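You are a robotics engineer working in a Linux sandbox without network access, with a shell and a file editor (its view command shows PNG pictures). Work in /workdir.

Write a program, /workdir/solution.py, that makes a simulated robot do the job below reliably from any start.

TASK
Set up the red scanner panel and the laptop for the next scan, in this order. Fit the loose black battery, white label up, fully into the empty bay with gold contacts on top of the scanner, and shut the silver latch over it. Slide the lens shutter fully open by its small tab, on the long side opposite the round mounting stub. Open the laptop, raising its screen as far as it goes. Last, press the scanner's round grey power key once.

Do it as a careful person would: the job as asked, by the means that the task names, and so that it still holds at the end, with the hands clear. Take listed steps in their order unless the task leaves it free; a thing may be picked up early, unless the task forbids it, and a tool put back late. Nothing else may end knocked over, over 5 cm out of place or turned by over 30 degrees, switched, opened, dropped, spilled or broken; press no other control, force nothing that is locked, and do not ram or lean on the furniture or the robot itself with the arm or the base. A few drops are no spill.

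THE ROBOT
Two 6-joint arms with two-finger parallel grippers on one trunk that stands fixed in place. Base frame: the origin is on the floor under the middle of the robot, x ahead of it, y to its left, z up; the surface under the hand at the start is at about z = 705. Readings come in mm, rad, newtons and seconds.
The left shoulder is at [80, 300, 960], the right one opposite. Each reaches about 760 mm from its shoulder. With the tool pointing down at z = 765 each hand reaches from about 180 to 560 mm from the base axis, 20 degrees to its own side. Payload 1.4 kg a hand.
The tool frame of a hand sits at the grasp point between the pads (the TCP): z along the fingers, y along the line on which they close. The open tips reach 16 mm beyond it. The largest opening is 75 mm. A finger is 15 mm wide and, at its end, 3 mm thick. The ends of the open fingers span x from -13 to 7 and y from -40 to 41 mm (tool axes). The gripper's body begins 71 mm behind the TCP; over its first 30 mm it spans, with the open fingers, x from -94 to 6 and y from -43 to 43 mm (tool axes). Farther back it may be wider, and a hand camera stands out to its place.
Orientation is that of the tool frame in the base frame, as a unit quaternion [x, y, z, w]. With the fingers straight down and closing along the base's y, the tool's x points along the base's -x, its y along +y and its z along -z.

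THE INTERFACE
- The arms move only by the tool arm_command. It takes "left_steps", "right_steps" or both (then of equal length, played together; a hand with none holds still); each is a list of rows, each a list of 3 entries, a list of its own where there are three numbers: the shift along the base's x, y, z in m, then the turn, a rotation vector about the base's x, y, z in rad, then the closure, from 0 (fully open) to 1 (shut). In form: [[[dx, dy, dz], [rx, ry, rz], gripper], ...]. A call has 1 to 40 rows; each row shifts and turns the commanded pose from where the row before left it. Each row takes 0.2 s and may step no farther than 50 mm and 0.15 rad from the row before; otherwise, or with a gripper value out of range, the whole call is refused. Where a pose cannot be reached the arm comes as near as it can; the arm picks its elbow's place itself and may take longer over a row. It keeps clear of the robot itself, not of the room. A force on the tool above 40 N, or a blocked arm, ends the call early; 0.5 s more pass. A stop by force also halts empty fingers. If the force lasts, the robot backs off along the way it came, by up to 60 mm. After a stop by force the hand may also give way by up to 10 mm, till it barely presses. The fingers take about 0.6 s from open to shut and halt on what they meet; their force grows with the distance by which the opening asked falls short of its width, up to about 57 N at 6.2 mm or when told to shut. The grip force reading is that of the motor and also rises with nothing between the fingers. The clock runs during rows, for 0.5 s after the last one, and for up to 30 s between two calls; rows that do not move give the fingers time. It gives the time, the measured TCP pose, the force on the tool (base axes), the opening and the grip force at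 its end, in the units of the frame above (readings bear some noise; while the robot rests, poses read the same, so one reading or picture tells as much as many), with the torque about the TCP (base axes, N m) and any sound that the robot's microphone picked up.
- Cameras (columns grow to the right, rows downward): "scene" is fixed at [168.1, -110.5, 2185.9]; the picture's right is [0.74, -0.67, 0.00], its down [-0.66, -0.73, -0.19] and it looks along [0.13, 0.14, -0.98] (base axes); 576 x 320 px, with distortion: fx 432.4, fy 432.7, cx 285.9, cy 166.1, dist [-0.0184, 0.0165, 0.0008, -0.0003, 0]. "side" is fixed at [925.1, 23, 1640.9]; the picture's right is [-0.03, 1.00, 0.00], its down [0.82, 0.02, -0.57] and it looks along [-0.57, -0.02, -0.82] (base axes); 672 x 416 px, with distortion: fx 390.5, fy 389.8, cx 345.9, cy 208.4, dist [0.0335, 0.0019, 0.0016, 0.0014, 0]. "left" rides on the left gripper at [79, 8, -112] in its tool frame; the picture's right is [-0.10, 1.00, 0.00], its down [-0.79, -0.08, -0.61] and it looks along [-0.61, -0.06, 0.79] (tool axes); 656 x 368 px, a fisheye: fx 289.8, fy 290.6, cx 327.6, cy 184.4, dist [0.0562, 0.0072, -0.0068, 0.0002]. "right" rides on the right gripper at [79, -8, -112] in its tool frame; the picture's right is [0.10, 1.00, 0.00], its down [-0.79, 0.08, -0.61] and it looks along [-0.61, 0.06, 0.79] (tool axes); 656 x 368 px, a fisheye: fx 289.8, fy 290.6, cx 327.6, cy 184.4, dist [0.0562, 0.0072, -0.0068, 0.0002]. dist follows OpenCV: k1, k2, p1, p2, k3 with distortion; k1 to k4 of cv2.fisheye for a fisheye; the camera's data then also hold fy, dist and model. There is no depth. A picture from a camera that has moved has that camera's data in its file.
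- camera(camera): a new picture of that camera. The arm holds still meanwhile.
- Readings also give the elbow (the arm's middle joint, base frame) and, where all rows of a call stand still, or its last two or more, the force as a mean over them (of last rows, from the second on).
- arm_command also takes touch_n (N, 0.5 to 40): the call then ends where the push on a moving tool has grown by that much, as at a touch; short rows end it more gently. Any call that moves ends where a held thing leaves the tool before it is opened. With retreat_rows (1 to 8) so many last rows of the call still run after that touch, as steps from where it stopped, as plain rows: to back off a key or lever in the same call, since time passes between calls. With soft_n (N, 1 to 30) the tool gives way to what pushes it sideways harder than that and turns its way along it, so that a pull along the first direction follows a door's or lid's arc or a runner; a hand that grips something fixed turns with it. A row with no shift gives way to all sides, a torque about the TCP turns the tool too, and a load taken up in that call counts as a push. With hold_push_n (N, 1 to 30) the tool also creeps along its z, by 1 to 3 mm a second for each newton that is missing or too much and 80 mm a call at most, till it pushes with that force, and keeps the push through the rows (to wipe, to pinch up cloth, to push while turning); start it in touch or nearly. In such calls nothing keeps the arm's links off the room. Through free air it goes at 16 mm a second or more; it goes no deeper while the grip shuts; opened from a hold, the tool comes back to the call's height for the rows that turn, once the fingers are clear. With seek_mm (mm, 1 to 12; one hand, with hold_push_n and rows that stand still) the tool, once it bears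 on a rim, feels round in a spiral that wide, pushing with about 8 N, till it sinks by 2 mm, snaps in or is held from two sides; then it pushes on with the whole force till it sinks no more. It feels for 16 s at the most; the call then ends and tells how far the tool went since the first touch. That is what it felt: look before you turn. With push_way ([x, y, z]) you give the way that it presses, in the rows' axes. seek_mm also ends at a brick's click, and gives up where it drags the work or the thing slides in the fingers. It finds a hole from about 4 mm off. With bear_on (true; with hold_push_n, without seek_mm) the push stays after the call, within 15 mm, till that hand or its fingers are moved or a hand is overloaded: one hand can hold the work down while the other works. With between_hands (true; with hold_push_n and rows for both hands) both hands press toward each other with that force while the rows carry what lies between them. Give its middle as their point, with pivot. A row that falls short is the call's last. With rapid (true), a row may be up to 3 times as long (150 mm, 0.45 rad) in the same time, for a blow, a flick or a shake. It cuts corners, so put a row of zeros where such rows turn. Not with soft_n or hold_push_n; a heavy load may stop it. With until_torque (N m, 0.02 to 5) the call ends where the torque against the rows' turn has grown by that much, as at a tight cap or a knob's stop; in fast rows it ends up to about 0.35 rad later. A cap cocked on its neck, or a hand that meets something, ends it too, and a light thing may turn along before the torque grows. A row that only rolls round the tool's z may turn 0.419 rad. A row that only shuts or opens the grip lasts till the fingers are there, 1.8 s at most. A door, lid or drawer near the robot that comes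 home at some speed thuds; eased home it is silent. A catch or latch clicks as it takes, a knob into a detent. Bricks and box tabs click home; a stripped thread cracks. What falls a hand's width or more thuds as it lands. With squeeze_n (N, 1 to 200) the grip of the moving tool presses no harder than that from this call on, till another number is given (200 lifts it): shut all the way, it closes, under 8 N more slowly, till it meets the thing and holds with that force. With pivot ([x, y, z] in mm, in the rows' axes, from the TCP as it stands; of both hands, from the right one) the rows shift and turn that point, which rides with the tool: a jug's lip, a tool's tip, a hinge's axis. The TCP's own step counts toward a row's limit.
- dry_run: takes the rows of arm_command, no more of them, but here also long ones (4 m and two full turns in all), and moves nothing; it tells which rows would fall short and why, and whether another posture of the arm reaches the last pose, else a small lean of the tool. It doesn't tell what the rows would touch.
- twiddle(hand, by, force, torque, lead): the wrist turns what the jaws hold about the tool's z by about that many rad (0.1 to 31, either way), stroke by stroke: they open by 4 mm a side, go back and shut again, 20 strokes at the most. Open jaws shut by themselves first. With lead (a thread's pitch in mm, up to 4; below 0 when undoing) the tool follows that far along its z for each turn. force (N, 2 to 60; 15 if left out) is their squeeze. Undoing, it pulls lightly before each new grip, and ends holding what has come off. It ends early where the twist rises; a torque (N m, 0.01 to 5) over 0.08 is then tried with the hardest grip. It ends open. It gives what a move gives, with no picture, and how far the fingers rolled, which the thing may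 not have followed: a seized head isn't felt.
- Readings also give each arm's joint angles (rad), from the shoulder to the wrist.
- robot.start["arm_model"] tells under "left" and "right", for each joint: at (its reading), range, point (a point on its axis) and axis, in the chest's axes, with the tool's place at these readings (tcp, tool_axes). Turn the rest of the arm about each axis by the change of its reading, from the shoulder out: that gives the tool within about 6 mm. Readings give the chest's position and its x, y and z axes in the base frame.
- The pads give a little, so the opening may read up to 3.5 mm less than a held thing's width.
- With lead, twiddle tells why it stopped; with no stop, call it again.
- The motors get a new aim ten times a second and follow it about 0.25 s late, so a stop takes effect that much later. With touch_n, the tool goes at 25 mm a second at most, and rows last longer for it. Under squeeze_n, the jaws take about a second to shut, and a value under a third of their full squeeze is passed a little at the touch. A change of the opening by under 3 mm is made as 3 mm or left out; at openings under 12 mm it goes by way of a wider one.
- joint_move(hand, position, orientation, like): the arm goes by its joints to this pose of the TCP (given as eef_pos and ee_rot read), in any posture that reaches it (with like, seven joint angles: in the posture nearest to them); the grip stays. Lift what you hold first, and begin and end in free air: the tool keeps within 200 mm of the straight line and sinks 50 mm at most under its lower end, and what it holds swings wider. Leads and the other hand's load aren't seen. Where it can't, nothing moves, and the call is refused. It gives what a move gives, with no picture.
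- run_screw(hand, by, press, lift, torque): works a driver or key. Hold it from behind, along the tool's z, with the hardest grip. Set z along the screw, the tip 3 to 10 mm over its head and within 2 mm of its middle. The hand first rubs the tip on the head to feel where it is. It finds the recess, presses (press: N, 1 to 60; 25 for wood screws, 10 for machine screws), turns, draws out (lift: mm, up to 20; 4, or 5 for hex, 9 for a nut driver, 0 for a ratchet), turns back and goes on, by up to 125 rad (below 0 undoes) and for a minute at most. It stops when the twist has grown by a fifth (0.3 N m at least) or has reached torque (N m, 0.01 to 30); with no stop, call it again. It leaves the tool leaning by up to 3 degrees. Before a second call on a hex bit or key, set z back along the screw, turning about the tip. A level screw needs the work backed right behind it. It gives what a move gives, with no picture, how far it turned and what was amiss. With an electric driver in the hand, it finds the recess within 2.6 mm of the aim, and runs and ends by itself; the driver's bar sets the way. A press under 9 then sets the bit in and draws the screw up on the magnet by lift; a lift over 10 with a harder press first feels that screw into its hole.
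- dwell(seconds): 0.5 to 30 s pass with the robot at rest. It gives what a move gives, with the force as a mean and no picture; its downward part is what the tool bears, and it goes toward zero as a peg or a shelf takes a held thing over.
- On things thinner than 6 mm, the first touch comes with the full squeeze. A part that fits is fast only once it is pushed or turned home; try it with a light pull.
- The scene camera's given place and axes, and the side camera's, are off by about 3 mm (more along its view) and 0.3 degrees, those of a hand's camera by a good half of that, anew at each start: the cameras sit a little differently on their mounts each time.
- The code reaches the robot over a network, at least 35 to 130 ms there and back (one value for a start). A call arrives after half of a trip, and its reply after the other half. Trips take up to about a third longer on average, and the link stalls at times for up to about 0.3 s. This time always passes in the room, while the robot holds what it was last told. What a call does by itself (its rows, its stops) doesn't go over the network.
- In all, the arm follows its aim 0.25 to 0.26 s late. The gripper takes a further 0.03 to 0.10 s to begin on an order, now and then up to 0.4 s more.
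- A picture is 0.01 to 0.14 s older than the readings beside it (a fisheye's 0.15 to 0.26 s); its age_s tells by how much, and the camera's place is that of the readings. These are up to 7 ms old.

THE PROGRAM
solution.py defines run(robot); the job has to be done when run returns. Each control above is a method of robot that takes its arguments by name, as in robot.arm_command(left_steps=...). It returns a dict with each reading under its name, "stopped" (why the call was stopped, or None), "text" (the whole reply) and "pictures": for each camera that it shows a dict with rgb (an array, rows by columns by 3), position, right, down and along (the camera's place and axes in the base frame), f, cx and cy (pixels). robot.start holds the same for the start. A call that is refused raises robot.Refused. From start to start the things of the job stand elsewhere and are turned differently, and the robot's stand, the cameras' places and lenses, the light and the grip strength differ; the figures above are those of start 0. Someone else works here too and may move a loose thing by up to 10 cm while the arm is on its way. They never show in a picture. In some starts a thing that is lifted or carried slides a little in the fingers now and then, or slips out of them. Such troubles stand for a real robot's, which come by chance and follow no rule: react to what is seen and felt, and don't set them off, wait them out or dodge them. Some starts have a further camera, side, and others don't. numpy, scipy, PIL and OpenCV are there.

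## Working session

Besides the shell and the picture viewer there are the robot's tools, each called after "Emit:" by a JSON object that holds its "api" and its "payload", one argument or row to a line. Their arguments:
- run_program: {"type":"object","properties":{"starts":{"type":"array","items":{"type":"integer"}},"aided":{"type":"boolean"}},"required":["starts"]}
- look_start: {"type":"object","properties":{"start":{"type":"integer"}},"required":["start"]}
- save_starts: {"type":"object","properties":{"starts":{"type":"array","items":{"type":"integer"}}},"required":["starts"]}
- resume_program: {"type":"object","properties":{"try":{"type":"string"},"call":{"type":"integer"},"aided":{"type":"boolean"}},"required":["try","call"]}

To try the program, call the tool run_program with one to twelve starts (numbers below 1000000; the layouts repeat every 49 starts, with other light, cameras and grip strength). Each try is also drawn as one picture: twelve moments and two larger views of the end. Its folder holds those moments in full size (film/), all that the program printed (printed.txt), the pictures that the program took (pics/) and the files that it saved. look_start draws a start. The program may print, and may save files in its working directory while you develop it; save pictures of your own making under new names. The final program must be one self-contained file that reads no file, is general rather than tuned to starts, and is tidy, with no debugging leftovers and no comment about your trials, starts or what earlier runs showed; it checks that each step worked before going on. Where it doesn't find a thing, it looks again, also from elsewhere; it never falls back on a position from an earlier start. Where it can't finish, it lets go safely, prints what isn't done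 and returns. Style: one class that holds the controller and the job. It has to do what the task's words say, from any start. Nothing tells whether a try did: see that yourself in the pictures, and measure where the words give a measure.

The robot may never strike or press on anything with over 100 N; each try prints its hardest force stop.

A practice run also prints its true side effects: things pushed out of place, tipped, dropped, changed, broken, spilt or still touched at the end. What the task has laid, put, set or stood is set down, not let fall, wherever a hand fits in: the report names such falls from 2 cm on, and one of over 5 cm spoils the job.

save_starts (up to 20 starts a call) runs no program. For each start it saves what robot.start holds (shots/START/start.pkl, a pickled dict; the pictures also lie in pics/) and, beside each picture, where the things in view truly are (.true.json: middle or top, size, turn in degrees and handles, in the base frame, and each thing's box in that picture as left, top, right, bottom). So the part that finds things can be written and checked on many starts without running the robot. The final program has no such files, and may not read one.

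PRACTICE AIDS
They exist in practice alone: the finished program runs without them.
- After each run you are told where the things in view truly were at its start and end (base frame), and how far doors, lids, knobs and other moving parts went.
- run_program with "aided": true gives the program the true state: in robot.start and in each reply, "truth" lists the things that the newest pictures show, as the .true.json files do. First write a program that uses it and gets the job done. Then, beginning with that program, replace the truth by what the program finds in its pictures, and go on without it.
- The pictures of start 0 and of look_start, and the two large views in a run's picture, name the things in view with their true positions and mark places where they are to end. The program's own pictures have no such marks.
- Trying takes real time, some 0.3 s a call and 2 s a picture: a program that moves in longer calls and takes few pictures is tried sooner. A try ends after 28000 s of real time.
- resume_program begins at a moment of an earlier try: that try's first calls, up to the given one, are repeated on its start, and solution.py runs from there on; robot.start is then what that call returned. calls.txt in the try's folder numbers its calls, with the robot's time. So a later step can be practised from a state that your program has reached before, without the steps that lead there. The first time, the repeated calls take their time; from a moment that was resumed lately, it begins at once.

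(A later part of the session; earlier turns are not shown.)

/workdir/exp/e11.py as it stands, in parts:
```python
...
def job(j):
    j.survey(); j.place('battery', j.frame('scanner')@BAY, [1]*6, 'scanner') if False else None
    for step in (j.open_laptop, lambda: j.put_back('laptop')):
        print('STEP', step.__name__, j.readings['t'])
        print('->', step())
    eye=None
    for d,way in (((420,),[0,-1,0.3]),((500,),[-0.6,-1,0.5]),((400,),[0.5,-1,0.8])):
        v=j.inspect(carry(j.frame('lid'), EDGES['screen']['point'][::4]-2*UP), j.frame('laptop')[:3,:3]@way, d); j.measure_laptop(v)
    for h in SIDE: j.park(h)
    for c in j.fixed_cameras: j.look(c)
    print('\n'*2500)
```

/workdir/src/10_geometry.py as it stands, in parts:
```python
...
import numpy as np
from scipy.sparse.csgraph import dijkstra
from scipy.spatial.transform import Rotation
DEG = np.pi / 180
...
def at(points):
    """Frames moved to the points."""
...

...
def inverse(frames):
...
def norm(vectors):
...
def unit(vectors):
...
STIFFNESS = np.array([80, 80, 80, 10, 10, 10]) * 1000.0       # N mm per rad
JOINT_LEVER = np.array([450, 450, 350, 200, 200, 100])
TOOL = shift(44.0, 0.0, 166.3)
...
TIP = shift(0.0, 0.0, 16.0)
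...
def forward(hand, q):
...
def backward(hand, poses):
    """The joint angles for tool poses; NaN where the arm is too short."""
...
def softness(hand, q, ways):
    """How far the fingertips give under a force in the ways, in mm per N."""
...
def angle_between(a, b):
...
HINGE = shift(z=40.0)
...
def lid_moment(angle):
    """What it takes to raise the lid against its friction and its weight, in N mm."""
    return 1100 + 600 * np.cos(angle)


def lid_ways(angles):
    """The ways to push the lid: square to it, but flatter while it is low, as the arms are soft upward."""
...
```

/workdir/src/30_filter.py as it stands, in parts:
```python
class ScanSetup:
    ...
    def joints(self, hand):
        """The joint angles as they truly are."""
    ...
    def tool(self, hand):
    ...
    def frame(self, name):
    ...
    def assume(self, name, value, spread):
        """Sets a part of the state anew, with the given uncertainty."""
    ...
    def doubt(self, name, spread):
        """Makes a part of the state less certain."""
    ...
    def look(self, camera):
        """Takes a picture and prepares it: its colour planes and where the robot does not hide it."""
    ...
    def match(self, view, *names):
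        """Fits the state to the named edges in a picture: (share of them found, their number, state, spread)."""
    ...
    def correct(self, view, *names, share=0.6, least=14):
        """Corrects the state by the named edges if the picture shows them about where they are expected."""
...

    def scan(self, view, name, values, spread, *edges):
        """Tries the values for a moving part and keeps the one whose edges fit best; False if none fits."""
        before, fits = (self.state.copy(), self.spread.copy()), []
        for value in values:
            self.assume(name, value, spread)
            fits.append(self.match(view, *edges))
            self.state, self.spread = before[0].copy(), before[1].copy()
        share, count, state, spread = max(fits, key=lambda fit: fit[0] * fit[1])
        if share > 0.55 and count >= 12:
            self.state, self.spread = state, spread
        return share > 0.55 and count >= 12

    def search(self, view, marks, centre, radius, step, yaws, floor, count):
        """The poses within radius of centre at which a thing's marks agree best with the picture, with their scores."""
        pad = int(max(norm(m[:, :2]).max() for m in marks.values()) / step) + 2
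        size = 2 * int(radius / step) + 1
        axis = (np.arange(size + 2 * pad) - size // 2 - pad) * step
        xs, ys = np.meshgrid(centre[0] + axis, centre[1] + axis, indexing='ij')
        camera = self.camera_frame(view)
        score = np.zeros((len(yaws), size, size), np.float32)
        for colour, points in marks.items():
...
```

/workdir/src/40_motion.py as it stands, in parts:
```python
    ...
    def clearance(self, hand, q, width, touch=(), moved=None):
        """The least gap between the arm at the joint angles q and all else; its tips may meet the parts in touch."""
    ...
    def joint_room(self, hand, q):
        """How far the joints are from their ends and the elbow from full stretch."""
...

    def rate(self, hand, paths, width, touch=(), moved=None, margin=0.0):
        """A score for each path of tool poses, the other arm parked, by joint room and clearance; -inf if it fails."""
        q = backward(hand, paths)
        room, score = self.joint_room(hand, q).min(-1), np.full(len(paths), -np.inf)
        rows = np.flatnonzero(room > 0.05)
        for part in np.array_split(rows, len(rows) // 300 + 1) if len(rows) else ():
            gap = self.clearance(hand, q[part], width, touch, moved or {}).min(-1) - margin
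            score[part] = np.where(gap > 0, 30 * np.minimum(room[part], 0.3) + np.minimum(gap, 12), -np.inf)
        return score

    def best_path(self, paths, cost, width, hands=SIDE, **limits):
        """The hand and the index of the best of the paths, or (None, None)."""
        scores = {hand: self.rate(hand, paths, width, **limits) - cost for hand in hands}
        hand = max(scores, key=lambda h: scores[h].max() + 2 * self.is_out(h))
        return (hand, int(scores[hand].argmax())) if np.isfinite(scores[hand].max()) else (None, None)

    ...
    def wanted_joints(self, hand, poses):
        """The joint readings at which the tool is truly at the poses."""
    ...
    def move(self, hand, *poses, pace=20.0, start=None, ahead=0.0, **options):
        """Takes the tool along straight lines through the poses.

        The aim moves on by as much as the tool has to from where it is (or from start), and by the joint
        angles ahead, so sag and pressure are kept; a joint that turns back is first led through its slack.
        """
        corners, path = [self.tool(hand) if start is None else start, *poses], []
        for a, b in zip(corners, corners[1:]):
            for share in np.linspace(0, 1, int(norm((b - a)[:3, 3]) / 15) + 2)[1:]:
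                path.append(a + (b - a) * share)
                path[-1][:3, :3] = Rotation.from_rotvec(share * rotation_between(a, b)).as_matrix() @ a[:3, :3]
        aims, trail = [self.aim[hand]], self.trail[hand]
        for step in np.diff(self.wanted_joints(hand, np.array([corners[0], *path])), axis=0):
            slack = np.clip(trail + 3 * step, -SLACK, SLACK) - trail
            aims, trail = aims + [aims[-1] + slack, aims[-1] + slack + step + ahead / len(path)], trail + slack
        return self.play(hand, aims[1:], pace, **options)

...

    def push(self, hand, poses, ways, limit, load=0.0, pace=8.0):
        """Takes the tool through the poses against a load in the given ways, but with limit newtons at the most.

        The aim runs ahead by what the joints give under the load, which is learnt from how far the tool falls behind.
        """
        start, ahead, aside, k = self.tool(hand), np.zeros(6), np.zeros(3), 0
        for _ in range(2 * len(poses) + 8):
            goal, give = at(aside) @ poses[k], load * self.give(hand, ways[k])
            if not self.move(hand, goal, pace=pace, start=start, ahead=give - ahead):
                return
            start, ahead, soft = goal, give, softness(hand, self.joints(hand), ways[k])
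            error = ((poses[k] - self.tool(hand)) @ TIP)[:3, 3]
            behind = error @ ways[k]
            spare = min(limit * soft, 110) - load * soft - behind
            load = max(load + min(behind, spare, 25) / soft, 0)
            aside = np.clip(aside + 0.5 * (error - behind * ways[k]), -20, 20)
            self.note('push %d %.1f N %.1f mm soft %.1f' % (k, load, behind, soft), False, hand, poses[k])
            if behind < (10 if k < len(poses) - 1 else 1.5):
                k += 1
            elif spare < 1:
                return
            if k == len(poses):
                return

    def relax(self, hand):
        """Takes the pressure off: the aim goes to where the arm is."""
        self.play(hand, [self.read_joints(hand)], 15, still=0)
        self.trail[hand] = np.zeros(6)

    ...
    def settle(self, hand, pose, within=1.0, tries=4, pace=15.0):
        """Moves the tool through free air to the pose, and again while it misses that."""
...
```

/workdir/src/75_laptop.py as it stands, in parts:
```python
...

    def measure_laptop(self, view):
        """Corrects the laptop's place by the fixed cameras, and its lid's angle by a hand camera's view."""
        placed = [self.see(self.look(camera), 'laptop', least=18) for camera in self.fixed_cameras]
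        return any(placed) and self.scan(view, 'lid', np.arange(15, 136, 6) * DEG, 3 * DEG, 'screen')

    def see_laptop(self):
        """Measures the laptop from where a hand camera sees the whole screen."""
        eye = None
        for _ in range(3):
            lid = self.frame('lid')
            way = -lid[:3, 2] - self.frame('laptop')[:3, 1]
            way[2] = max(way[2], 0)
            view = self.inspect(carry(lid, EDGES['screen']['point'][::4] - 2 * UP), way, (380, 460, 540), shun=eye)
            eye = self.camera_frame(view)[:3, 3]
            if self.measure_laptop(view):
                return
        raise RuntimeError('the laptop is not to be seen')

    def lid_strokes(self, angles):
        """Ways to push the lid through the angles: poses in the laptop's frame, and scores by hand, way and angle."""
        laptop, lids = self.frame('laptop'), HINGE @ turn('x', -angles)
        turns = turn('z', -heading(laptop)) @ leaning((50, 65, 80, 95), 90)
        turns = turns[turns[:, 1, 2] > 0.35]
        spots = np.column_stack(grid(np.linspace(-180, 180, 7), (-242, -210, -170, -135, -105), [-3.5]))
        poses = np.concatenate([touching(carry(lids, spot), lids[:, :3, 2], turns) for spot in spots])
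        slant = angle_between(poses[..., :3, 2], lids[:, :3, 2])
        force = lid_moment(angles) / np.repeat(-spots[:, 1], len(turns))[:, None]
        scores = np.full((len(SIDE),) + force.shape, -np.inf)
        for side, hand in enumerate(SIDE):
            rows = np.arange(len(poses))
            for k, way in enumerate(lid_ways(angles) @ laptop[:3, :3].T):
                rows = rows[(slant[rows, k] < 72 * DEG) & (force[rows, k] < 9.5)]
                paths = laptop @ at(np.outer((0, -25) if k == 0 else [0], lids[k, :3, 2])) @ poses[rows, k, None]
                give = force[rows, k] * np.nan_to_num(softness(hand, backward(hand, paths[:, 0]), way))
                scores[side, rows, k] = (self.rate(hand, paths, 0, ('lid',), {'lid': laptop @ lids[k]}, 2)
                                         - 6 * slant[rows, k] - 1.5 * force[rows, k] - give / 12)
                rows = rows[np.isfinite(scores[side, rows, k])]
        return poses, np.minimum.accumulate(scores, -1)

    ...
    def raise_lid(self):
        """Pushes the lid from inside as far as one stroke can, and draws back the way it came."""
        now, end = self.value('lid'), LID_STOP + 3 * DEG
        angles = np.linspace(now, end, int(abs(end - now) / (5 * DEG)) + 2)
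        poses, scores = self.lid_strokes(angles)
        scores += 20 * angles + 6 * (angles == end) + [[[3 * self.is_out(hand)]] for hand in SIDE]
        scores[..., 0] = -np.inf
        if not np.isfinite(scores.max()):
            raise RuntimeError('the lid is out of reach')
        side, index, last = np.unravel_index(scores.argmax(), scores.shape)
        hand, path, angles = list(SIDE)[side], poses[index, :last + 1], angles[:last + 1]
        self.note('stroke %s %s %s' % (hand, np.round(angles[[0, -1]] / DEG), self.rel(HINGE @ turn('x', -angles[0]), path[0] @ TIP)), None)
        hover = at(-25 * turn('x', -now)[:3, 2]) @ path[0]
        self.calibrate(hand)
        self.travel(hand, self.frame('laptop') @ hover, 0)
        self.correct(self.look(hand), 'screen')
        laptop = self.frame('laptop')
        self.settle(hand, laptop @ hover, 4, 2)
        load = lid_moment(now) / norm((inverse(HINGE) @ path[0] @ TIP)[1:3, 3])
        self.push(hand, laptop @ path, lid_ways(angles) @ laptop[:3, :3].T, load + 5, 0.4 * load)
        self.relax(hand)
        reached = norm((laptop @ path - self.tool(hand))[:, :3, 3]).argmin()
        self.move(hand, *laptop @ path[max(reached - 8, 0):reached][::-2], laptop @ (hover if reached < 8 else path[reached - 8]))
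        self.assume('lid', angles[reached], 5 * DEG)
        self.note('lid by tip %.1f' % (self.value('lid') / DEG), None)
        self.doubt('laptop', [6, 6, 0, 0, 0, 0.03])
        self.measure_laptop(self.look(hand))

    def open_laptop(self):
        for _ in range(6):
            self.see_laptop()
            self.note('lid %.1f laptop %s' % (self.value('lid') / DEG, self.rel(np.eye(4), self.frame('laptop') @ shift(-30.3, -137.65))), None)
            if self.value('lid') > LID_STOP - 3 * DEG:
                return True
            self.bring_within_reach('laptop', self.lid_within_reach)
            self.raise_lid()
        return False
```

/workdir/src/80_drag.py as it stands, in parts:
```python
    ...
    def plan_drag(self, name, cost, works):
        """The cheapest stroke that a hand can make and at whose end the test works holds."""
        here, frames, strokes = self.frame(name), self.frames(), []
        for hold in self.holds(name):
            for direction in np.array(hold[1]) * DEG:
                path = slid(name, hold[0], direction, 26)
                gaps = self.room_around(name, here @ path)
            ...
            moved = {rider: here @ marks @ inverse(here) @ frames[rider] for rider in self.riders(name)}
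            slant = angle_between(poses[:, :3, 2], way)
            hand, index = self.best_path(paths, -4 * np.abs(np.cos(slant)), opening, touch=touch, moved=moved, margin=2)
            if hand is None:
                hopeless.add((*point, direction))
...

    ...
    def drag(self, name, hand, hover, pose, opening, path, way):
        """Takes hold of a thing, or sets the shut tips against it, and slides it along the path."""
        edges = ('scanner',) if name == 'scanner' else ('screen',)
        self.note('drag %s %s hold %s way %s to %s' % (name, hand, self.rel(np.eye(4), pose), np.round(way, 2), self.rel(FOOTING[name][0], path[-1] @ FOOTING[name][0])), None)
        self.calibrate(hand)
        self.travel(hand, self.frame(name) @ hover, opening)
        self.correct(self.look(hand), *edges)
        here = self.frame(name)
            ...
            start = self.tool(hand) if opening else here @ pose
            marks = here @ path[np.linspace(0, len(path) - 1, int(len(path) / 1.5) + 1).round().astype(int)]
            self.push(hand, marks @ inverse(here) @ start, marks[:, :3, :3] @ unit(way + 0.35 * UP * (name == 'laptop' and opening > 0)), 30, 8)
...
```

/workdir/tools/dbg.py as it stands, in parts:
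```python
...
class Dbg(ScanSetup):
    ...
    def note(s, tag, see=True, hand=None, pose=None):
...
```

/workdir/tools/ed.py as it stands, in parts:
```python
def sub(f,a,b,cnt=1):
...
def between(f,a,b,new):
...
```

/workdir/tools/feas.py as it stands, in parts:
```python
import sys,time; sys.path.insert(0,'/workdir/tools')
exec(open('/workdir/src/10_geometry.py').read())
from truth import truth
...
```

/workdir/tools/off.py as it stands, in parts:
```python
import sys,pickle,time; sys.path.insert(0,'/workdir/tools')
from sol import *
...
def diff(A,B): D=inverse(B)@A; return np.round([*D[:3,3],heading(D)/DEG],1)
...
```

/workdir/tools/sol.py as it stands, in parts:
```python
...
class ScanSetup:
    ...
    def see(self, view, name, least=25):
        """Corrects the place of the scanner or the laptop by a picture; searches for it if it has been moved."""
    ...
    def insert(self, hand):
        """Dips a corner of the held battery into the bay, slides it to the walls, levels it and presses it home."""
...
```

```bash
cd /workdir; tools/pr "" 150
```

```text
/workdir/runs/016_start0
  detect scene scanner True
  see 1 side ('scanner',) 0.85 120 True
  detect scene laptop True
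  see 1 side ('laptop',) 0.00 0 False
  see 1 side ('battery',) 1.00 36 True
STEP open_laptop 8.6
  see 3 scene ('laptop',) 0.86 24 True
  see 4 side ('laptop',) 0.00 0 False
  detect side laptop False
  scan lid True 1.00 63 value 29.9
       laptop [716.4 167.8 -87.2] TRUE 30.0 [714.0, 168.0] -87.0 0
lid 29.9 laptop [716.4 167.8 705.    0.   -0.  -87.2] t14
plan_drag 11.5s
drag laptop left hold [ -80.  -218.9  168.8   11.  -144.3  -83.5] way [ 0.34 -0.94  0.  ] to [ 28.6 -52.5   0.    0.    0.   17.3] t14
  see 5 left ('scanner',) 0.98 112 True
  see 6 left ('screen',) 0.00 0 False
push 0 6.5 N -2.2 mm soft 1.4 l t44 err [-0.9 -3.5  0.3] [ 0.1  0.  -0.3] F [1.0, 4.2, -0.1] w 11.8 56.5
push 1 16.5 N 17.2 mm soft 1.7 l t46 err [15.2  9.6 -1.2] [-0.1  0.4 -3.6] F [12.4, 7.3, -4.7] w 12.2 57.3
push 1 17.5 N 1.7 mm soft 1.7 l t48 err [ 0.9 -0.3 -3.3] [ 0.4  0.  -0.7] F [15.0, 7.0, -4.8] w 12.2 56.9
push 2 18.4 N 1.7 mm soft 1.9 l t50 err [ 0.5  0.2 -3.8] [ 0.5  0.3 -0.7] F [11.0, 9.8, -3.2] w 12.2 56.6
push 3 20.9 N 5.1 mm soft 2.1 l t51 err [ 1.9  2.9 -6.4] [ 0.9  0.4 -0.7] F [7.9, 13.7, -3.4] w 12.2 56.9
push 4 23.1 N 5.2 mm soft 2.4 l t53 err [-0.9  5.3 -8. ] [1.6 0.9 0.1] F [7.4, 18.5, -5.9] w 12.5 57.3
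push 4 24.1 N 2.5 mm soft 2.4 l t55 err [-2.5  3.9 -5.8] [1.7 1.1 0.6] F [9.4, 17.2, -6.0] w 12.5 57.0
push 4 24.2 N 0.2 mm soft 2.4 l t56 err [-3.4  2.2 -3.6] [1.9 1.3 0.8] F [7.3, 19.1, -5.6] w 12.2 56.6
  see 8 scene ('laptop',) 0.95 39 True
  see 9 side ('laptop',) 0.00 0 False
  detect side laptop False
  scan lid True 1.00 63 value 28.4
       laptop [658.1 143.5 -73.3] TRUE 28.2 [655.0, 141.0] -73.0 0
dragged [ 19.6 -53.2  -0.    0.   -0.   13.9] guess [ 28.6 -52.5   0.    0.   -0.   17.3]; from home [ 19.6 -53.2  -0.    0.   -0.   13.9] t65
stroke left [28. 98.] [-120.  -242.    -6.1    4.6 -104.4 -144.8] t65
  see 10 left ('screen',) 0.64 18 True
push 0 2.4 N -1.6 mm soft 5.1 l t73 err [ 0.4 -0.9  2.1] [ 0.1 -0.2 -0.1] F [-3.0, -3.0, -3.5] w 0.0 27.8
push 1 5.5 N 16.0 mm soft 5.1 l t75 err [ -6.3  -2.3 -16.1] [ 1.3  3.1 -0.6] F [-3.8, -1.8, -7.8] w 0.0 28.1
push 1 8.5 N 15.2 mm soft 5.1 l t76 err [ -6.4  -2.1 -14.9] [ 1.1  3.1 -0.7] F [0.4, -4.3, -10.1] w 0.0 28.1
push 1 9.4 N 12.0 mm soft 5.2 l t78 err [ -5.   -1.1 -11.7] [ 0.3  3.2 -1.3] F [-0.1, -1.7, -12.6] w 0.0 28.2
push 1 9.5 N 11.8 mm soft 5.2 l t79 err [ -5.3  -1.5 -10.9] [ 0.3  3.1 -1.3] F [1.6, -0.6, -12.6] w 0.0 27.7
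lid by tip 28.4 t82
  see 12 scene ('laptop',) 0.97 32 True
  see 13 side ('laptop',) 0.00 0 False
  detect side laptop False
  scan lid True 0.69 20 value 37.1
       laptop [656.9 145.  -73.3] TRUE 28.9 [656.0, 141.0] -74.0 0
  see 15 scene ('laptop',) 0.84 36 True
  see 16 side ('laptop',) 0.00 0 False
  detect side laptop False
  scan lid True 1.00 64 value 29.0
       laptop [657.6 144.9 -73.5] TRUE 28.9 [656.0, 141.0] -74.0 0
lid 29.0 laptop [657.6 144.9 704.7   0.   -0.  -73.5] t87
stroke left [29. 98.] [-120.  -242.    -6.1    4.9 -103.6 -145.3] t87
  see 17 left ('screen',) 0.66 19 True
push 0 2.3 N -2.1 mm soft 5.1 l t96 err [0.9 0.7 1.9] [ 0.2 -0.3  0.1] F [-4.8, 0.4, -2.5] w 0.0 28.2
push 1 5.4 N 15.6 mm soft 5.0 l t97 err [ -6.9  -1.3 -15.3] [ 1.8  3.1 -0.3] F [-5.2, -1.1, -8.4] w 0.0 28.1
push 1 8.4 N 15.3 mm soft 5.0 l t99 err [ -7.2  -1.4 -14.5] [ 1.1  2.9 -0.2] F [-0.5, -2.9, -10.3] w 0.0 28.0
push 1 8.9 N 14.4 mm soft 5.1 l t100 err [ -7.   -1.  -13.4] [ 0.5  2.8 -0.4] F [0.4, -3.7, -14.5] w 0.0 28.5
push 1 8.9 N 14.4 mm soft 5.2 l t102 err [ -7.5  -1.4 -12.5] [ 0.3  3.5 -0.7] F [1.8, -2.1, -12.9] w 0.0 27.9
lid by tip 29.0 t104
  see 19 scene ('laptop',) 0.97 31 True
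  see 20 side ('laptop',) 0.00 0 False
  detect side laptop False
  scan lid True 0.70 19 value 25.1
       laptop [658.7 144.3 -74. ] TRUE 29.1 [656.0, 141.0] -74.0 0
  see 22 scene ('laptop',) 0.98 42 True
  see 23 side ('laptop',) 0.00 0 False
  detect side laptop False
  scan lid True 1.00 62 value 29.1
       laptop [657.9 144.5 -73.7] TRUE 29.1 [656.0, 141.0] -74.0 0
lid 29.1 laptop [657.9 144.5 704.7   0.   -0.  -73.7] t109
stroke left [29. 98.] [-120.  -242.    -6.1    5.2 -103.4 -145.3] t109
  see 24 left ('screen',) 0.76 19 True
push 0 2.3 N -1.9 mm soft 5.1 l t118 err [-0.   0.4  2.4] [-0.1 -0.8 -0. ] F [-2.6, -0.5, -4.3] w 0.0 28.6
push 1 5.4 N 15.6 mm soft 5.0 l t120 err [ -6.8  -1.1 -15.6] [ 1.4  2.6 -0.4] F [-4.7, -1.4, -5.2] w 0.0 28.4
push 1 8.4 N 15.1 mm soft 5.1 l t121 err [ -6.9  -1.4 -14.5] [ 0.9  2.9 -0.3] F [-0.1, -2.4, -10.8] w 0.0 28.4
push 1 9.0 N 14.1 mm soft 5.1 l t123 err [ -6.7  -1.2 -13.1] [ 0.7  3.1 -0.3] F [1.2, -3.6, -12.3] w 0.0 28.0
push 1 8.9 N 14.3 mm soft 5.2 l t124 err [ -7.3  -1.3 -12.5] [ 0.3  3.2 -0.7] F [2.3, -3.6, -13.4] w 0.0 28.5
lid by tip 29.1 t127
  see 26 scene ('laptop',) 0.97 33 True
  see 27 side ('laptop',) 0.00 0 False
  detect side laptop False
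  scan lid True 0.82 23 value 37.5
       laptop [656.4 146.  -73.3] TRUE 29.2 [656.0, 141.0] -74.0 0
  see 29 scene ('laptop',) 0.84 36 True
  see 30 side ('laptop',) 0.00 0 False
  detect side laptop False
  scan lid True 1.00 64 value 29.2
       laptop [657.  145.7 -73.5] TRUE 29.2 [656.0, 141.0] -74.0 0
lid 29.2 laptop [657.  145.7 704.8   0.   -0.  -73.5] t132
stroke left [29. 98.] [-120.  -242.    -6.1    4.9 -103.3 -145.5] t132
  see 31 left ('screen',) 0.66 19 True
push 0 2.2 N -2.2 mm soft 5.1 l t141 err [ 0.9 -0.4  2.3] [ 0.1 -0.4 -0.1] F [-0.5, -3.1, -7.3] w 0.0 28.0
push 1 5.4 N 16.0 mm soft 5.0 l t142 err [ -7.3  -1.9 -15.3] [ 1.6  2.8 -0.7] F [-5.2, -1.8, -6.4] w 0.0 28.1
push 1 8.4 N 14.9 mm soft 5.1 l t144 err [ -7.1  -1.7 -14. ] [ 1.   2.8 -0.6] F [-0.1, -4.0, -10.3] w 0.0 28.2
push 1 8.9 N 14.4 mm soft 5.2 l t145 err [ -7.1  -1.7 -12.9] [ 0.8  3.4 -1.1] F [0.4, -2.3, -12.6] w 0.0 27.6
push 1 8.9 N 14.8 mm soft 5.2 l t147 err [ -7.8  -1.9 -12.5] [ 0.8  3.6 -1.4] F [2.3, -2.7, -11.1] w 0.0 27.8
lid by tip 29.2 t150
  see 33 scene ('laptop',) 0.97 32 True
  see 34 side ('laptop',) 0.00 0 False
  detect side laptop False
  scan lid True 0.62 20 value 37.1
       laptop [656.5 145.2 -73.3] TRUE 29.3 [656.0, 141.0] -74.0 0
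  see 36 scene ('laptop',) 0.84 36 True
  see 37 side ('laptop',) 0.00 0 False
  detect side laptop False
  scan lid True 1.00 64 value 29.3
       laptop [657.2 145.1 -73.5] TRUE 29.3 [656.0, 141.0] -74.0 0
lid 29.3 laptop [657.2 145.1 704.8   0.   -0.  -73.5] t154
stroke left [29. 98.] [-120.  -242.    -6.1    5.  -103.2 -145.5] t154
  see 38 left ('screen',) 0.76 19 True
push 0 2.3 N -1.9 mm soft 5.1 l t163 err [-0.   0.5  2.5] [ 0.  -0.7 -0. ] F [-2.1, -0.9, -4.9] w 0.0 28.0
push 1 5.4 N 15.5 mm soft 5.0 l t164 err [ -6.4  -1.3 -16. ] [ 1.4  2.4 -0.4] F [-4.5, -0.9, -6.8] w 0.0 27.8
push 1 8.4 N 14.9 mm soft 5.0 l t166 err [ -6.6  -1.2 -14.7] [ 0.9  2.8 -0.2] F [-0.7, -2.4, -10.4] w 0.0 28.0
push 1 9.0 N 13.9 mm soft 5.1 l t168 err [ -6.3  -1.2 -13.4] [ 0.6  3.  -0.6] F [3.2, -3.8, -15.9] w 0.0 27.8
push 1 8.9 N 14.3 mm soft 5.1 l t169 err [ -7.1  -1.1 -12.9] [ 0.1  3.1 -0.8] F [3.1, -2.5, -12.8] w 0.0 27.7
lid by tip 29.3 t172
  see 40 scene ('laptop',) 0.94 30 True
  see 41 side ('laptop',) 0.00 0 False
  detect side laptop False
  scan lid True 0.59 27 value 123.1
       laptop [657.4 145.2 -73.7] TRUE 29.4 [656.0, 142.0] -74.0 0
  see 43 scene ('laptop',) 0.60 30 False
  detect scene laptop True
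  see 44 side ('laptop',) 0.38 24 False
  detect side laptop True
  scan lid True 0.86 55 value 36.9
       laptop [648.1 133.6 -74. ] TRUE 37.2 [656.0, 142.0] -74.0 0
lid 36.9 laptop [648.1 133.6 705.4   0.    0.  -74. ] t177
stroke left [ 37. 109.] [-180.  -242.    -5.9    5.8  -93.4 -152.1] t177
  see 45 left ('screen',) 0.65 15 True
push 0 1.7 N -4.6 mm soft 4.8 l t187 err [0.9 0.1 6.1] [-0.5 -1.2 -0.1] F [-3.6, -0.9, -2.6] w 0.0 28.3
push 1 4.0 N 11.2 mm soft 4.8 l t189 err [ -5.1  -0.8 -11.8] [ 0.6  2.3 -0.7] F [-4.8, -1.8, -5.2] w 0.0 28.6
push 1 6.2 N 10.7 mm soft 4.8 l t190 err [ -5.   -0.8 -11.1] [ 0.4  2.1 -0.6] F [0.5, -2.1, -8.2] w 0.0 28.0
push 1 8.3 N 10.3 mm soft 4.9 l t192 err [-5.2 -0.9 -9.7] [ 0.6  2.9 -0.8] F [3.9, -3.2, -12.2] w 0.0 27.8
push 1 9.5 N 10.1 mm soft 4.9 l t193 err [-5.4 -0.8 -9.1] [ 0.5  3.  -0.8] F [1.6, -2.9, -10.5] w 0.0 28.3
push 1 9.5 N 10.0 mm soft 4.9 l t194 err [-6.  -0.9 -8. ] [ 0.5  3.4 -0.9] F [1.6, -1.7, -11.2] w 0.0 28.1
lid by tip 36.9 t197
  see 47 scene ('laptop',) 1.00 31 True
  see 48 side ('laptop',) 0.00 0 False
  detect side laptop False
  scan lid True 0.63 27 value 117.4
       laptop [656.4 145.  -73.8] TRUE 37.4 [657.0, 142.0] -74.0 0
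-> False
STEP <lambda> 197.3
plan_drag 0.2s
drag laptop left hold [ -87.  -298.3   31.3  -45.1  142.9   55.1] way [-0.26  0.97  0.  ] to [ -5.2  59.5   0.    0.    0.  -19.9] t197
  see 49 left ('screen',) 0.44 20 False
push 0 7.3 N -3.3 mm soft 4.5 l t207 err [1.8 2.8 6.6] [ 1.3 -0.9  0.4] F [-13.3, -2.1, 4.5] w 0.0 28.8
push 1 11.7 N 25.5 mm soft 5.6 l t209 err [-24.1  -6.6 -13.4] [ 2.2  4.9 -1.5] F [-16.3, -8.2, 10.7] w 0.0 28.3
push 1 15.1 N 19.1 mm soft 5.7 l t211 err [-20.5   1.  -11.1] [ 1.4  5.1 -0.6] F [-14.3, -3.8, -1.5] w 0.0 28.4
  !! left 213.5 stopped in row 6 (left hand): the arm was blocked (hand on something outside); the commanded pose is now the measured one 
  see 51 scene ('laptop',) 0.68 34 True
  see 52 side ('laptop',) 0.41 26 False
  detect side laptop True
  scan lid True 0.90 37 value 38.0
       laptop [656.6 136.5 -75.8] TRUE 37.0 [664.0, 145.0] -76.0 0
dragged [ 8.5 -3.4 -0.9  0.  -0.  -2. ] guess [-2.3  9.7  0.   0.   0.  -3.3]; from home [ 27.2 -56.4  -0.   -0.   -0.   11.4] t219
plan_drag 0.2s
drag laptop left hold [  -8.7 -295.4   31.3  -46.7  128.3   19.3] way [-0.26  0.97  0.  ] to [-12.2  58.7   0.    0.    0.   -6.5] t219
  see 53 left ('screen',) 0.79 19 True
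push 0 5.7 N -16.3 mm soft 7.2 l t230 err [12.9  8.2  9.6] [ 1.3 -3.1  2.1] F [-11.2, -1.5, 3.9] w 0.0 28.2
push 1 6.4 N 5.2 mm soft 7.7 l t232 err [-2.2 -6.1  8.8] [-1.9  0.2 -1.1] F [-14.5, 0.5, 9.3] w 0.0 28.3
push 2 8.5 N 16.8 mm soft 7.9 l t233 err [ -9.2 -17.1   0.6] [-3.2  1.1 -2.9] F [-14.1, -2.1, 7.1] w 0.0 28.3
push 2 10.5 N 15.3 mm soft 7.9 l t235 err [ -8.4 -15.6   1. ] [-3.   0.4 -3.3] F [-5.7, -8.8, 1.8] w 0.0 27.9
push 2 12.1 N 14.2 mm soft 7.9 l t236 err [ -8.3 -13.3   0.8] [-3.6 -0.4 -3.9] F [-7.3, -9.2, -1.9] w 0.0 28.3
  !! left 238.4 stopped in row 4 (left hand): the arm was blocked (hand on something outside); the commanded pose is now the measured one 
  see 55 scene ('laptop',) 0.95 39 True
  see 56 side ('laptop',) 0.79 23 True
  scan lid True 0.94 58 value 36.4
       laptop [664.  146.9 -75.8] TRUE 36.6 [664.0, 145.0] -76.0 0
dragged [-8.4  9.7  0.7 -0.  -0.   0. ] guess [-2.5  9.7 -0.   0.   0.  -1.1]; from home [ 17.1 -48.4   0.9   0.   -0.   11.4] t244
plan_drag 0.2s
drag laptop left hold [ -87.  -297.6   31.3   14.2  162.2   67.2] way [-0.26  0.97  0.  ] to [ -5.8  39.5   0.    0.    0.  -13.3] t244
  see 57 left ('screen',) 1.00 41 True
push 0 7.4 N -2.5 mm soft 3.8 l t254 err [1.5 1.4 6.5] [ 0.6 -1.8  0.9] F [-10.9, -3.6, 5.4] w 0.0 27.9
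  !! left 255.9 stopped in row 4 (left hand): the force on the tool passed its limit at 40 N (the readings are from after the stop); the commanded pos
  see 59 scene ('laptop',) 0.95 39 True
  see 60 side ('laptop',) 0.00 0 False
  detect side laptop False
  scan lid True 0.98 61 value 36.2
       laptop [665.7 147.3 -75.7] TRUE 36.4 [664.0, 145.0] -76.0 0
dragged [-0.1  1.2 -0.2  0.   0.   0. ] guess [-0.  0.  0.  0.  0.  0.]; from home [ 16.8 -46.6   0.9   0.   -0.   11.5] t263
plan_drag 0.2s
drag laptop left hold [ -87.  -297.6   31.3   14.2  162.2   67.2] way [-0.26  0.97  0.  ] to [ -5.8  39.5   0.    0.    0.  -13.3] t263
  see 61 left ('screen',) 1.00 41 True
push 0 7.6 N -1.5 mm soft 3.8 l t273 err [0.6 1.1 6.4] [ 0.9 -1.2  1. ] F [-14.4, -2.1, 5.7] w 0.0 0.0
  !! left 274.7 stopped in row 4 (left hand): the force on the tool passed its limit at 40 N (the readings are from after the stop); the commanded pos
  see 63 scene ('laptop',) 0.95 39 True
  see 64 side ('laptop',) 0.00 0 False
  detect side laptop False
  scan lid True 0.97 60 value 36.0
       laptop [666.7 147.  -75.8] TRUE 36.2 [665.0, 145.0] -76.0 0
dragged [ 0.3  0.5 -0.1  0.   0.  -0.1] guess [ 0.  0.  0.  0.  0. -0.]; from home [ 17.2 -45.7   1.1   0.   -0.   11.4] t282
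plan_drag 0.2s
drag laptop left hold [ -87.  -297.6   31.3   14.2  162.2   67.2] way [-0.26  0.97  0.  ] to [ -5.8  39.5   0.    0.    0.  -13.3] t282
  see 65 left ('screen',) 1.00 41 True
push 0 7.4 N -2.2 mm soft 3.8 l t292 err [0.2 3.4 5.5] [ 1.1 -1.1  0.9] F [-16.4, -1.1, 7.5] w 0.0 0.0
  !! left 293.2 stopped in row 4 (left hand): the force on the tool passed its limit at 40 N (the readings are from after the stop); the commanded pos
  see 67 scene ('laptop',) 1.00 40 True
  see 68 side ('laptop',) 0.00 0 False
  detect side laptop False
  scan lid True 0.97 60 value 35.8
       laptop [667.4 146.9 -75.8] TRUE 36.1 [665.0, 145.0] -76.0 0
dragged [ 0.1  0.4 -0.2  0.  -0.  -0.1] guess [0. 0. 0. 0. 0. 0.]; from home [ 17.3 -45.    1.1   0.   -0.   11.4] t300
plan_drag 0.2s
drag laptop left hold [ -87.  -297.6   31.3   14.2  162.2   67.2] way [-0.26  0.97  0.  ] to [ -5.8  39.5   0.    0.    0.  -13.3] t300
  see 69 left ('screen',) 1.00 41 True
push 0 7.6 N -1.4 mm soft 3.8 l t310 err [0.9 0.4 7. ] [ 0.5 -1.5  1. ] F [-14.0, -2.5, 6.9] w 0.0 0.0
  !! left 312.1 stopped in row 4 (left hand): the force on the tool passed its limit at 40 N (the readings are from after the stop); the commanded pos
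  see 71 scene ('laptop',) 0.97 39 True
  see 72 side ('laptop',) 0.00 0 False
  detect side laptop False
  scan lid True 1.00 61 value 35.4
       laptop [667.9 146.8 -75.8] TRUE 35.9 [665.0, 145.0] -76.0 0
dragged [ 0.2  0.2  0.1 -0.  -0.  -0.1] guess [-2.3  9.7  0.   0.  -0.  -3.3]; from home [ 17.5 -44.5   1.3   0.   -0.   11.4] t318
-> False
  see 74 scene ('laptop',) 1.00 49 True
  see 75 side ('laptop',) 0.00 0 False
  detect side laptop False
  scan lid True 1.00 62 value 35.5
       laptop [667.9 146.7 -75.8] TRUE 35.9 [665.0, 145.0] -76.0 0
  see 77 scene ('laptop',) 1.00 39 True
  see 78 side ('laptop',) 0.00 0 False
  detect side laptop False
  scan lid True 0.54 31 value 142.1
       laptop [668.2 147.  -75.8] TRUE 35.9 [665.0, 145.0] -76.0 0
  see 80 scene ('laptop',) 0.64 36 False
  detect scene laptop True
  see 81 side ('laptop',) 0.31 16 False
  detect side laptop False
  scan lid True 0.60 24 value 36.4
       laptop [670.1 145.9 -76.6] TRUE 35.9 [665.0, 145.0] -76.0 0
```

```bash
cd /workdir; python3 - <<'E'
import sys; sys.path.insert(0,'/workdir/tools')
from ed import *
between('40_motion.py','    def push(','    def relax','''    def push(self, hand, poses, ways, limit, load=0.0):
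        """Takes the tool along the poses against a load in the given ways, but with limit newtons at the most.

        The aim runs ahead by what the joints give under the load. That is raised till the thing moves, and
        the steps grow while it does.
        """
        lengths = np.concatenate([[0], np.cumsum(norm(np.diff((poses @ TIP)[:, :3, 3], axis=0)))])
        fine = interp1d(lengths, np.hstack([backward(hand, poses), ways]), axis=0)(np.arange(lengths[-1]))
        poses, ways, last = forward(hand, fine[:, :6]), fine[:, 6:], len(fine) - 1
        self.move(hand, poses[0], pace=8)
        start, ahead, reached, step = self.tool(hand), np.zeros(6), 0, 3
        for _ in range(60):
            goal, give = min(reached + step, last), load * self.give(hand, ways[reached])
            if not self.move(hand, poses[goal], pace=8, start=start, ahead=give - ahead):
                return
            start, ahead, before = poses[goal], give, reached
            reached = norm(((poses - self.tool(hand)) @ TIP)[:, :3, 3]).argmin()
            soft, stuck = softness(hand, self.joints(hand), ways[reached]), reached - before < 2
            most = min(limit, MOST_GIVE / soft)
            self.note('push %d/%d of %d %.1f N soft %.1f' % (reached, goal, last, load, soft), False, hand, poses[reached])
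            if reached >= last - 1 or stuck and load > most - 0.5:
                return
            load = np.clip(load + min((goal - reached) / soft + 1.5 * stuck, 5, 25 / soft), 0, most)
            step = np.clip(min(2 * (reached - before), last - 10 - reached), 3, 16)

''')
sub('40_motion.py','''        for step in np.diff(self.wanted_joints(hand, np.array([corners[0], *path])), axis=0):
''','''        for step in np.diff(self.wanted_joints(hand, np.array([corners[0], *path])), axis=0) + ahead / len(path):
''')
sub('40_motion.py','slack + step + ahead / len(path)]','slack + step]')
sub('10_geometry.py','from scipy.sparse','from scipy.interpolate import interp1d\nfrom scipy.sparse')
sub('10_geometry.py','JOINT_LEVER =','MOST_GIVE = 90.0    # an arm that is held farther behind its aim counts as blocked\nJOINT_LEVER =')
sub('10_geometry.py','1100 + 600 *','1250 + 700 *')
between('40_motion.py','    def rate(','    def best_path','''    def rate(self, hand, paths, width, touch=(), moved=None, margin=0.0, loads=None):
        """A score for each path of tool poses, the other arm parked; -inf if it fails.

        It counts the joints' room, the clearance and how far the arm gives under the loads on its way.
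        """
        q = backward(hand, paths)
        room, score = self.joint_room(hand, q).min(-1), np.full(len(paths), -np.inf)
        rows, give = np.flatnonzero(room > 0.05), np.zeros(len(paths))
        if loads is not None:
            loads = np.broadcast_to(loads, q.shape[:2] + (3,))[rows]
            give[rows] = (softness(hand, q[rows], unit(loads)) * norm(loads)).max(-1)
            rows = rows[give[rows] < MOST_GIVE - 10]
        for part in np.array_split(rows, len(rows) // 300 + 1) if len(rows) else ():
            gap = self.clearance(hand, q[part], width, touch, moved or {}).min(-1) - margin
            score[part] = np.where(gap > 0, 30 * np.minimum(room[part], 0.3) + np.minimum(gap, 12), -np.inf)
        return score - give / 6

''')
between('30_filter.py','    def scan(','    def search','''    def scan(self, view, name, values, spread, *edges):
        """Tries the values for a moving part and keeps the one whose edges fit best; False if none fits."""
        before, fits = (self.state.copy(), self.spread.copy()), []
        for value in values:
            self.assume(name, value, spread)
            fits.append(self.match(view, *edges))
            self.state, self.spread = before[0].copy(), before[1].copy()
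        share, count, state, spread = max(fits, key=lambda fit: fit[0] * fit[1])
        if share > 0.82 and count >= 30:
            self.state, self.spread = state, spread
        return share > 0.82 and count >= 30

''')
between('75_laptop.py','    def measure_laptop','    def see_laptop','''    def see_base(self):
        """Corrects the laptop's place by the fixed cameras; searches for it if it has been moved."""
        views = [self.look(camera) for camera in self.fixed_cameras]
        return (sum(self.correct(view, 'laptop', share=0.75, least=18) for view in views)
                or any(self.see(view, 'laptop') for view in views))

''')
sub('75_laptop.py',"if self.measure_laptop(view):","if self.see_base() and self.scan(view, 'lid', np.arange(15, 136, 6) * DEG, 3 * DEG, 'screen'):")
between('75_laptop.py',"                rows = rows[(slant","                rows = rows[np.isfinite",'''                rows = rows[(slant[rows, k] < 72 * DEG) & (force[rows, k] < 10.5)]
                paths = laptop @ at(np.outer((0, -25) if k == 0 else [0], lids[k, :3, 2])) @ poses[rows, k, None]
                scores[side, rows, k] = self.rate(hand, paths, 0, ('lid',), {'lid': laptop @ lids[k]}, 2,
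                                                  force[rows, k, None, None] * way) - 6 * slant[rows, k] - force[rows, k]
''')
between('75_laptop.py',"        self.correct(self.look(hand), 'screen')","    def open_laptop",'''        laptop, first = self.frame('laptop'), (inverse(HINGE) @ path[0] @ TIP)[1:3, 3]
        self.settle(hand, laptop @ hover, 4, 2)
        load = lid_moment(now) / norm(first)
        self.push(hand, laptop @ path, lid_ways(angles) @ laptop[:3, :3].T, load + 7, 0.6 * load)
        tip = self.tool(hand) @ TIP
        self.relax(hand)
        self.doubt('laptop', [6, 6, 0, 0, 0, 0.03])
        self.see_base()
        tip = (inverse(self.frame('laptop') @ HINGE) @ tip)[1:3, 3]
        self.assume('lid', now + np.arctan2(*tip) - np.arctan2(*first), 3 * DEG)
        self.note('lid by tip %.1f' % (self.value('lid') / DEG), None)
        self.move(hand, at(-30 * self.frame('lid')[:3, 2]) @ self.tool(hand))

''')
sub('75_laptop.py',"as far as one stroke can, and draws back the way it came.","as far as one stroke can.")
sub('80_drag.py',"""            slant = angle_between(poses[:, :3, 2], way)
            hand, index = self.best_path(paths, -4 * np.abs(np.cos(slant)), opening, touch=touch, moved=moved, margin=2)
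""","""            loads = 18 * (here @ marks)[:, :3, :3] @ way
            hand, index = self.best_path(paths, 0, opening, touch=touch, moved=moved, margin=2, loads=loads)
""")
sub('80_drag.py',"self.correct(self.look(hand), *edges)","self.correct(self.look(hand), 'scanner' if name == 'scanner' else 'screen', share=0.8, least=30)")
sub('80_drag.py',"        edges = ('scanner',) if name == 'scanner' else ('screen',)\n","")
sub('80_drag.py',"marks = here @ path[np.linspace(0, len(path) - 1, int(len(path) / 1.5) + 1).round().astype(int)]","marks = here @ path")
s=open('/workdir/exp/e11.py').read().replace("j.measure_laptop(v)","j.see_base(); j.scan(v,'lid',np.arange(15,136,6)*DEG,3*DEG,'screen')"); open('/workdir/exp/e11.py','w').write(s)
E
tools/build.sh exp/e11.py; cd tools; python3 plans.py 0 4 14 3 8
```

```text
 0 lid:l[ -80. -219.  169.] w-90 [  7. -59.  13.](3s) back:l[-167. -300.   27.]->0.4
 4 lid:l[   0. -219.  169.] w-70 [ 15. -37.   3.](2s) back:r[   2. -299.   31.]->0.3
14
 3
 8
```

Emit:
{"api": "run_program", "payload": {
  "starts": [0],
  "aided": true
}}

```text
start 0: the program ran to its end; ended at 197 s after 145 calls; force stops 0; side effects: none; picture: runs/017_start0/film.png
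truly, at the start (base frame, mm): red scanner panel middle [337.0, -48.0, 755.0], turned -78.0 degrees; battery latch middle [386.0, -25.0, 811.0], turned to 90.0 degrees (shut 0.0, open 90.0); lens shutter middle [350.0, -174.0, 742.0], slid to 0.0 (shut 0.0, open 34.0); laptop lid middle [737.0, 140.0, 815.0], turned to 30.0 degrees (shut 0.0, open 110.0); scanner power key middle [209.0, -35.0, 775.0], slid to -0.0 (shut 0.0, open 2.0); battery pack middle [300.0, 200.0, 720.0], turned -90.0 degrees; scanner scan key middle [248.0, -27.0, 775.0], slid to -0.0 (shut 0.0, open 2.0); laptop space key middle [698.0, 196.0, 738.0], slid to -0.0 (shut 0.0, open 2.0); laptop middle [714.0, 168.0, 725.0], turned -87.0 degrees; laptop escape key middle [788.0, 316.0, 738.0], slid to -0.0 (shut 0.0, open 2.0); laptop cord middle [616.0, 431.0, 540.0]; laptop enter key middle [742.0, 60.0, 738.0], slid to -0.0 (shut 0.0, open 2.0)
truly, at the end (base frame, mm): red scanner panel middle [337.0, -48.0, 755.0], turned -78.0 degrees; battery latch middle [386.0, -25.0, 811.0], turned to 90.0 degrees (shut 0.0, open 90.0); lens shutter middle [350.0, -174.0, 742.0], slid to 0.0 (shut 0.0, open 34.0); laptop lid middle [930.0, 164.0, 848.0], turned to 130.0 degrees (shut 0.0, open 110.0); scanner power key middle [209.0, -35.0, 775.0], slid to -0.0 (shut 0.0, open 2.0)
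truly, parts that move: battery latch turns from 0 (shut) to 90 (open) degrees: 90 at the start, 90 to 90 on the way, 90 at the end; lens shutter slides from 0 (shut) to 34 (open) mm: 0 at the start, 0 to 0 on the way, 0 at the end; laptop lid turns from 0 (shut) to 110 (open) degrees: 30 at the start, 28.3 to 130 on the way, 130 at the end; scanner power key slides from 0 (shut) to 2 (open) mm: -0 at the start, -0 to -0 on the way, -0 at the end; scanner scan key slides from 0 (shut) to 2 (open) mm: -0 at the start, -0 to -0 on the way, -0 at the end; laptop space key slides from 0 (shut) to 2 (open) mm: -0 at the start, -0 to -0 on the way, -0 at the end; laptop escape key slides from 0 (shut) to 2 (open) mm: -0 at the start, -0 to -0 on the way, -0 at the end; laptop enter key slides from 0 (shut) to 2 (open) mm: -0 at the start, -0 to -0 on the way, -0 at the end
```

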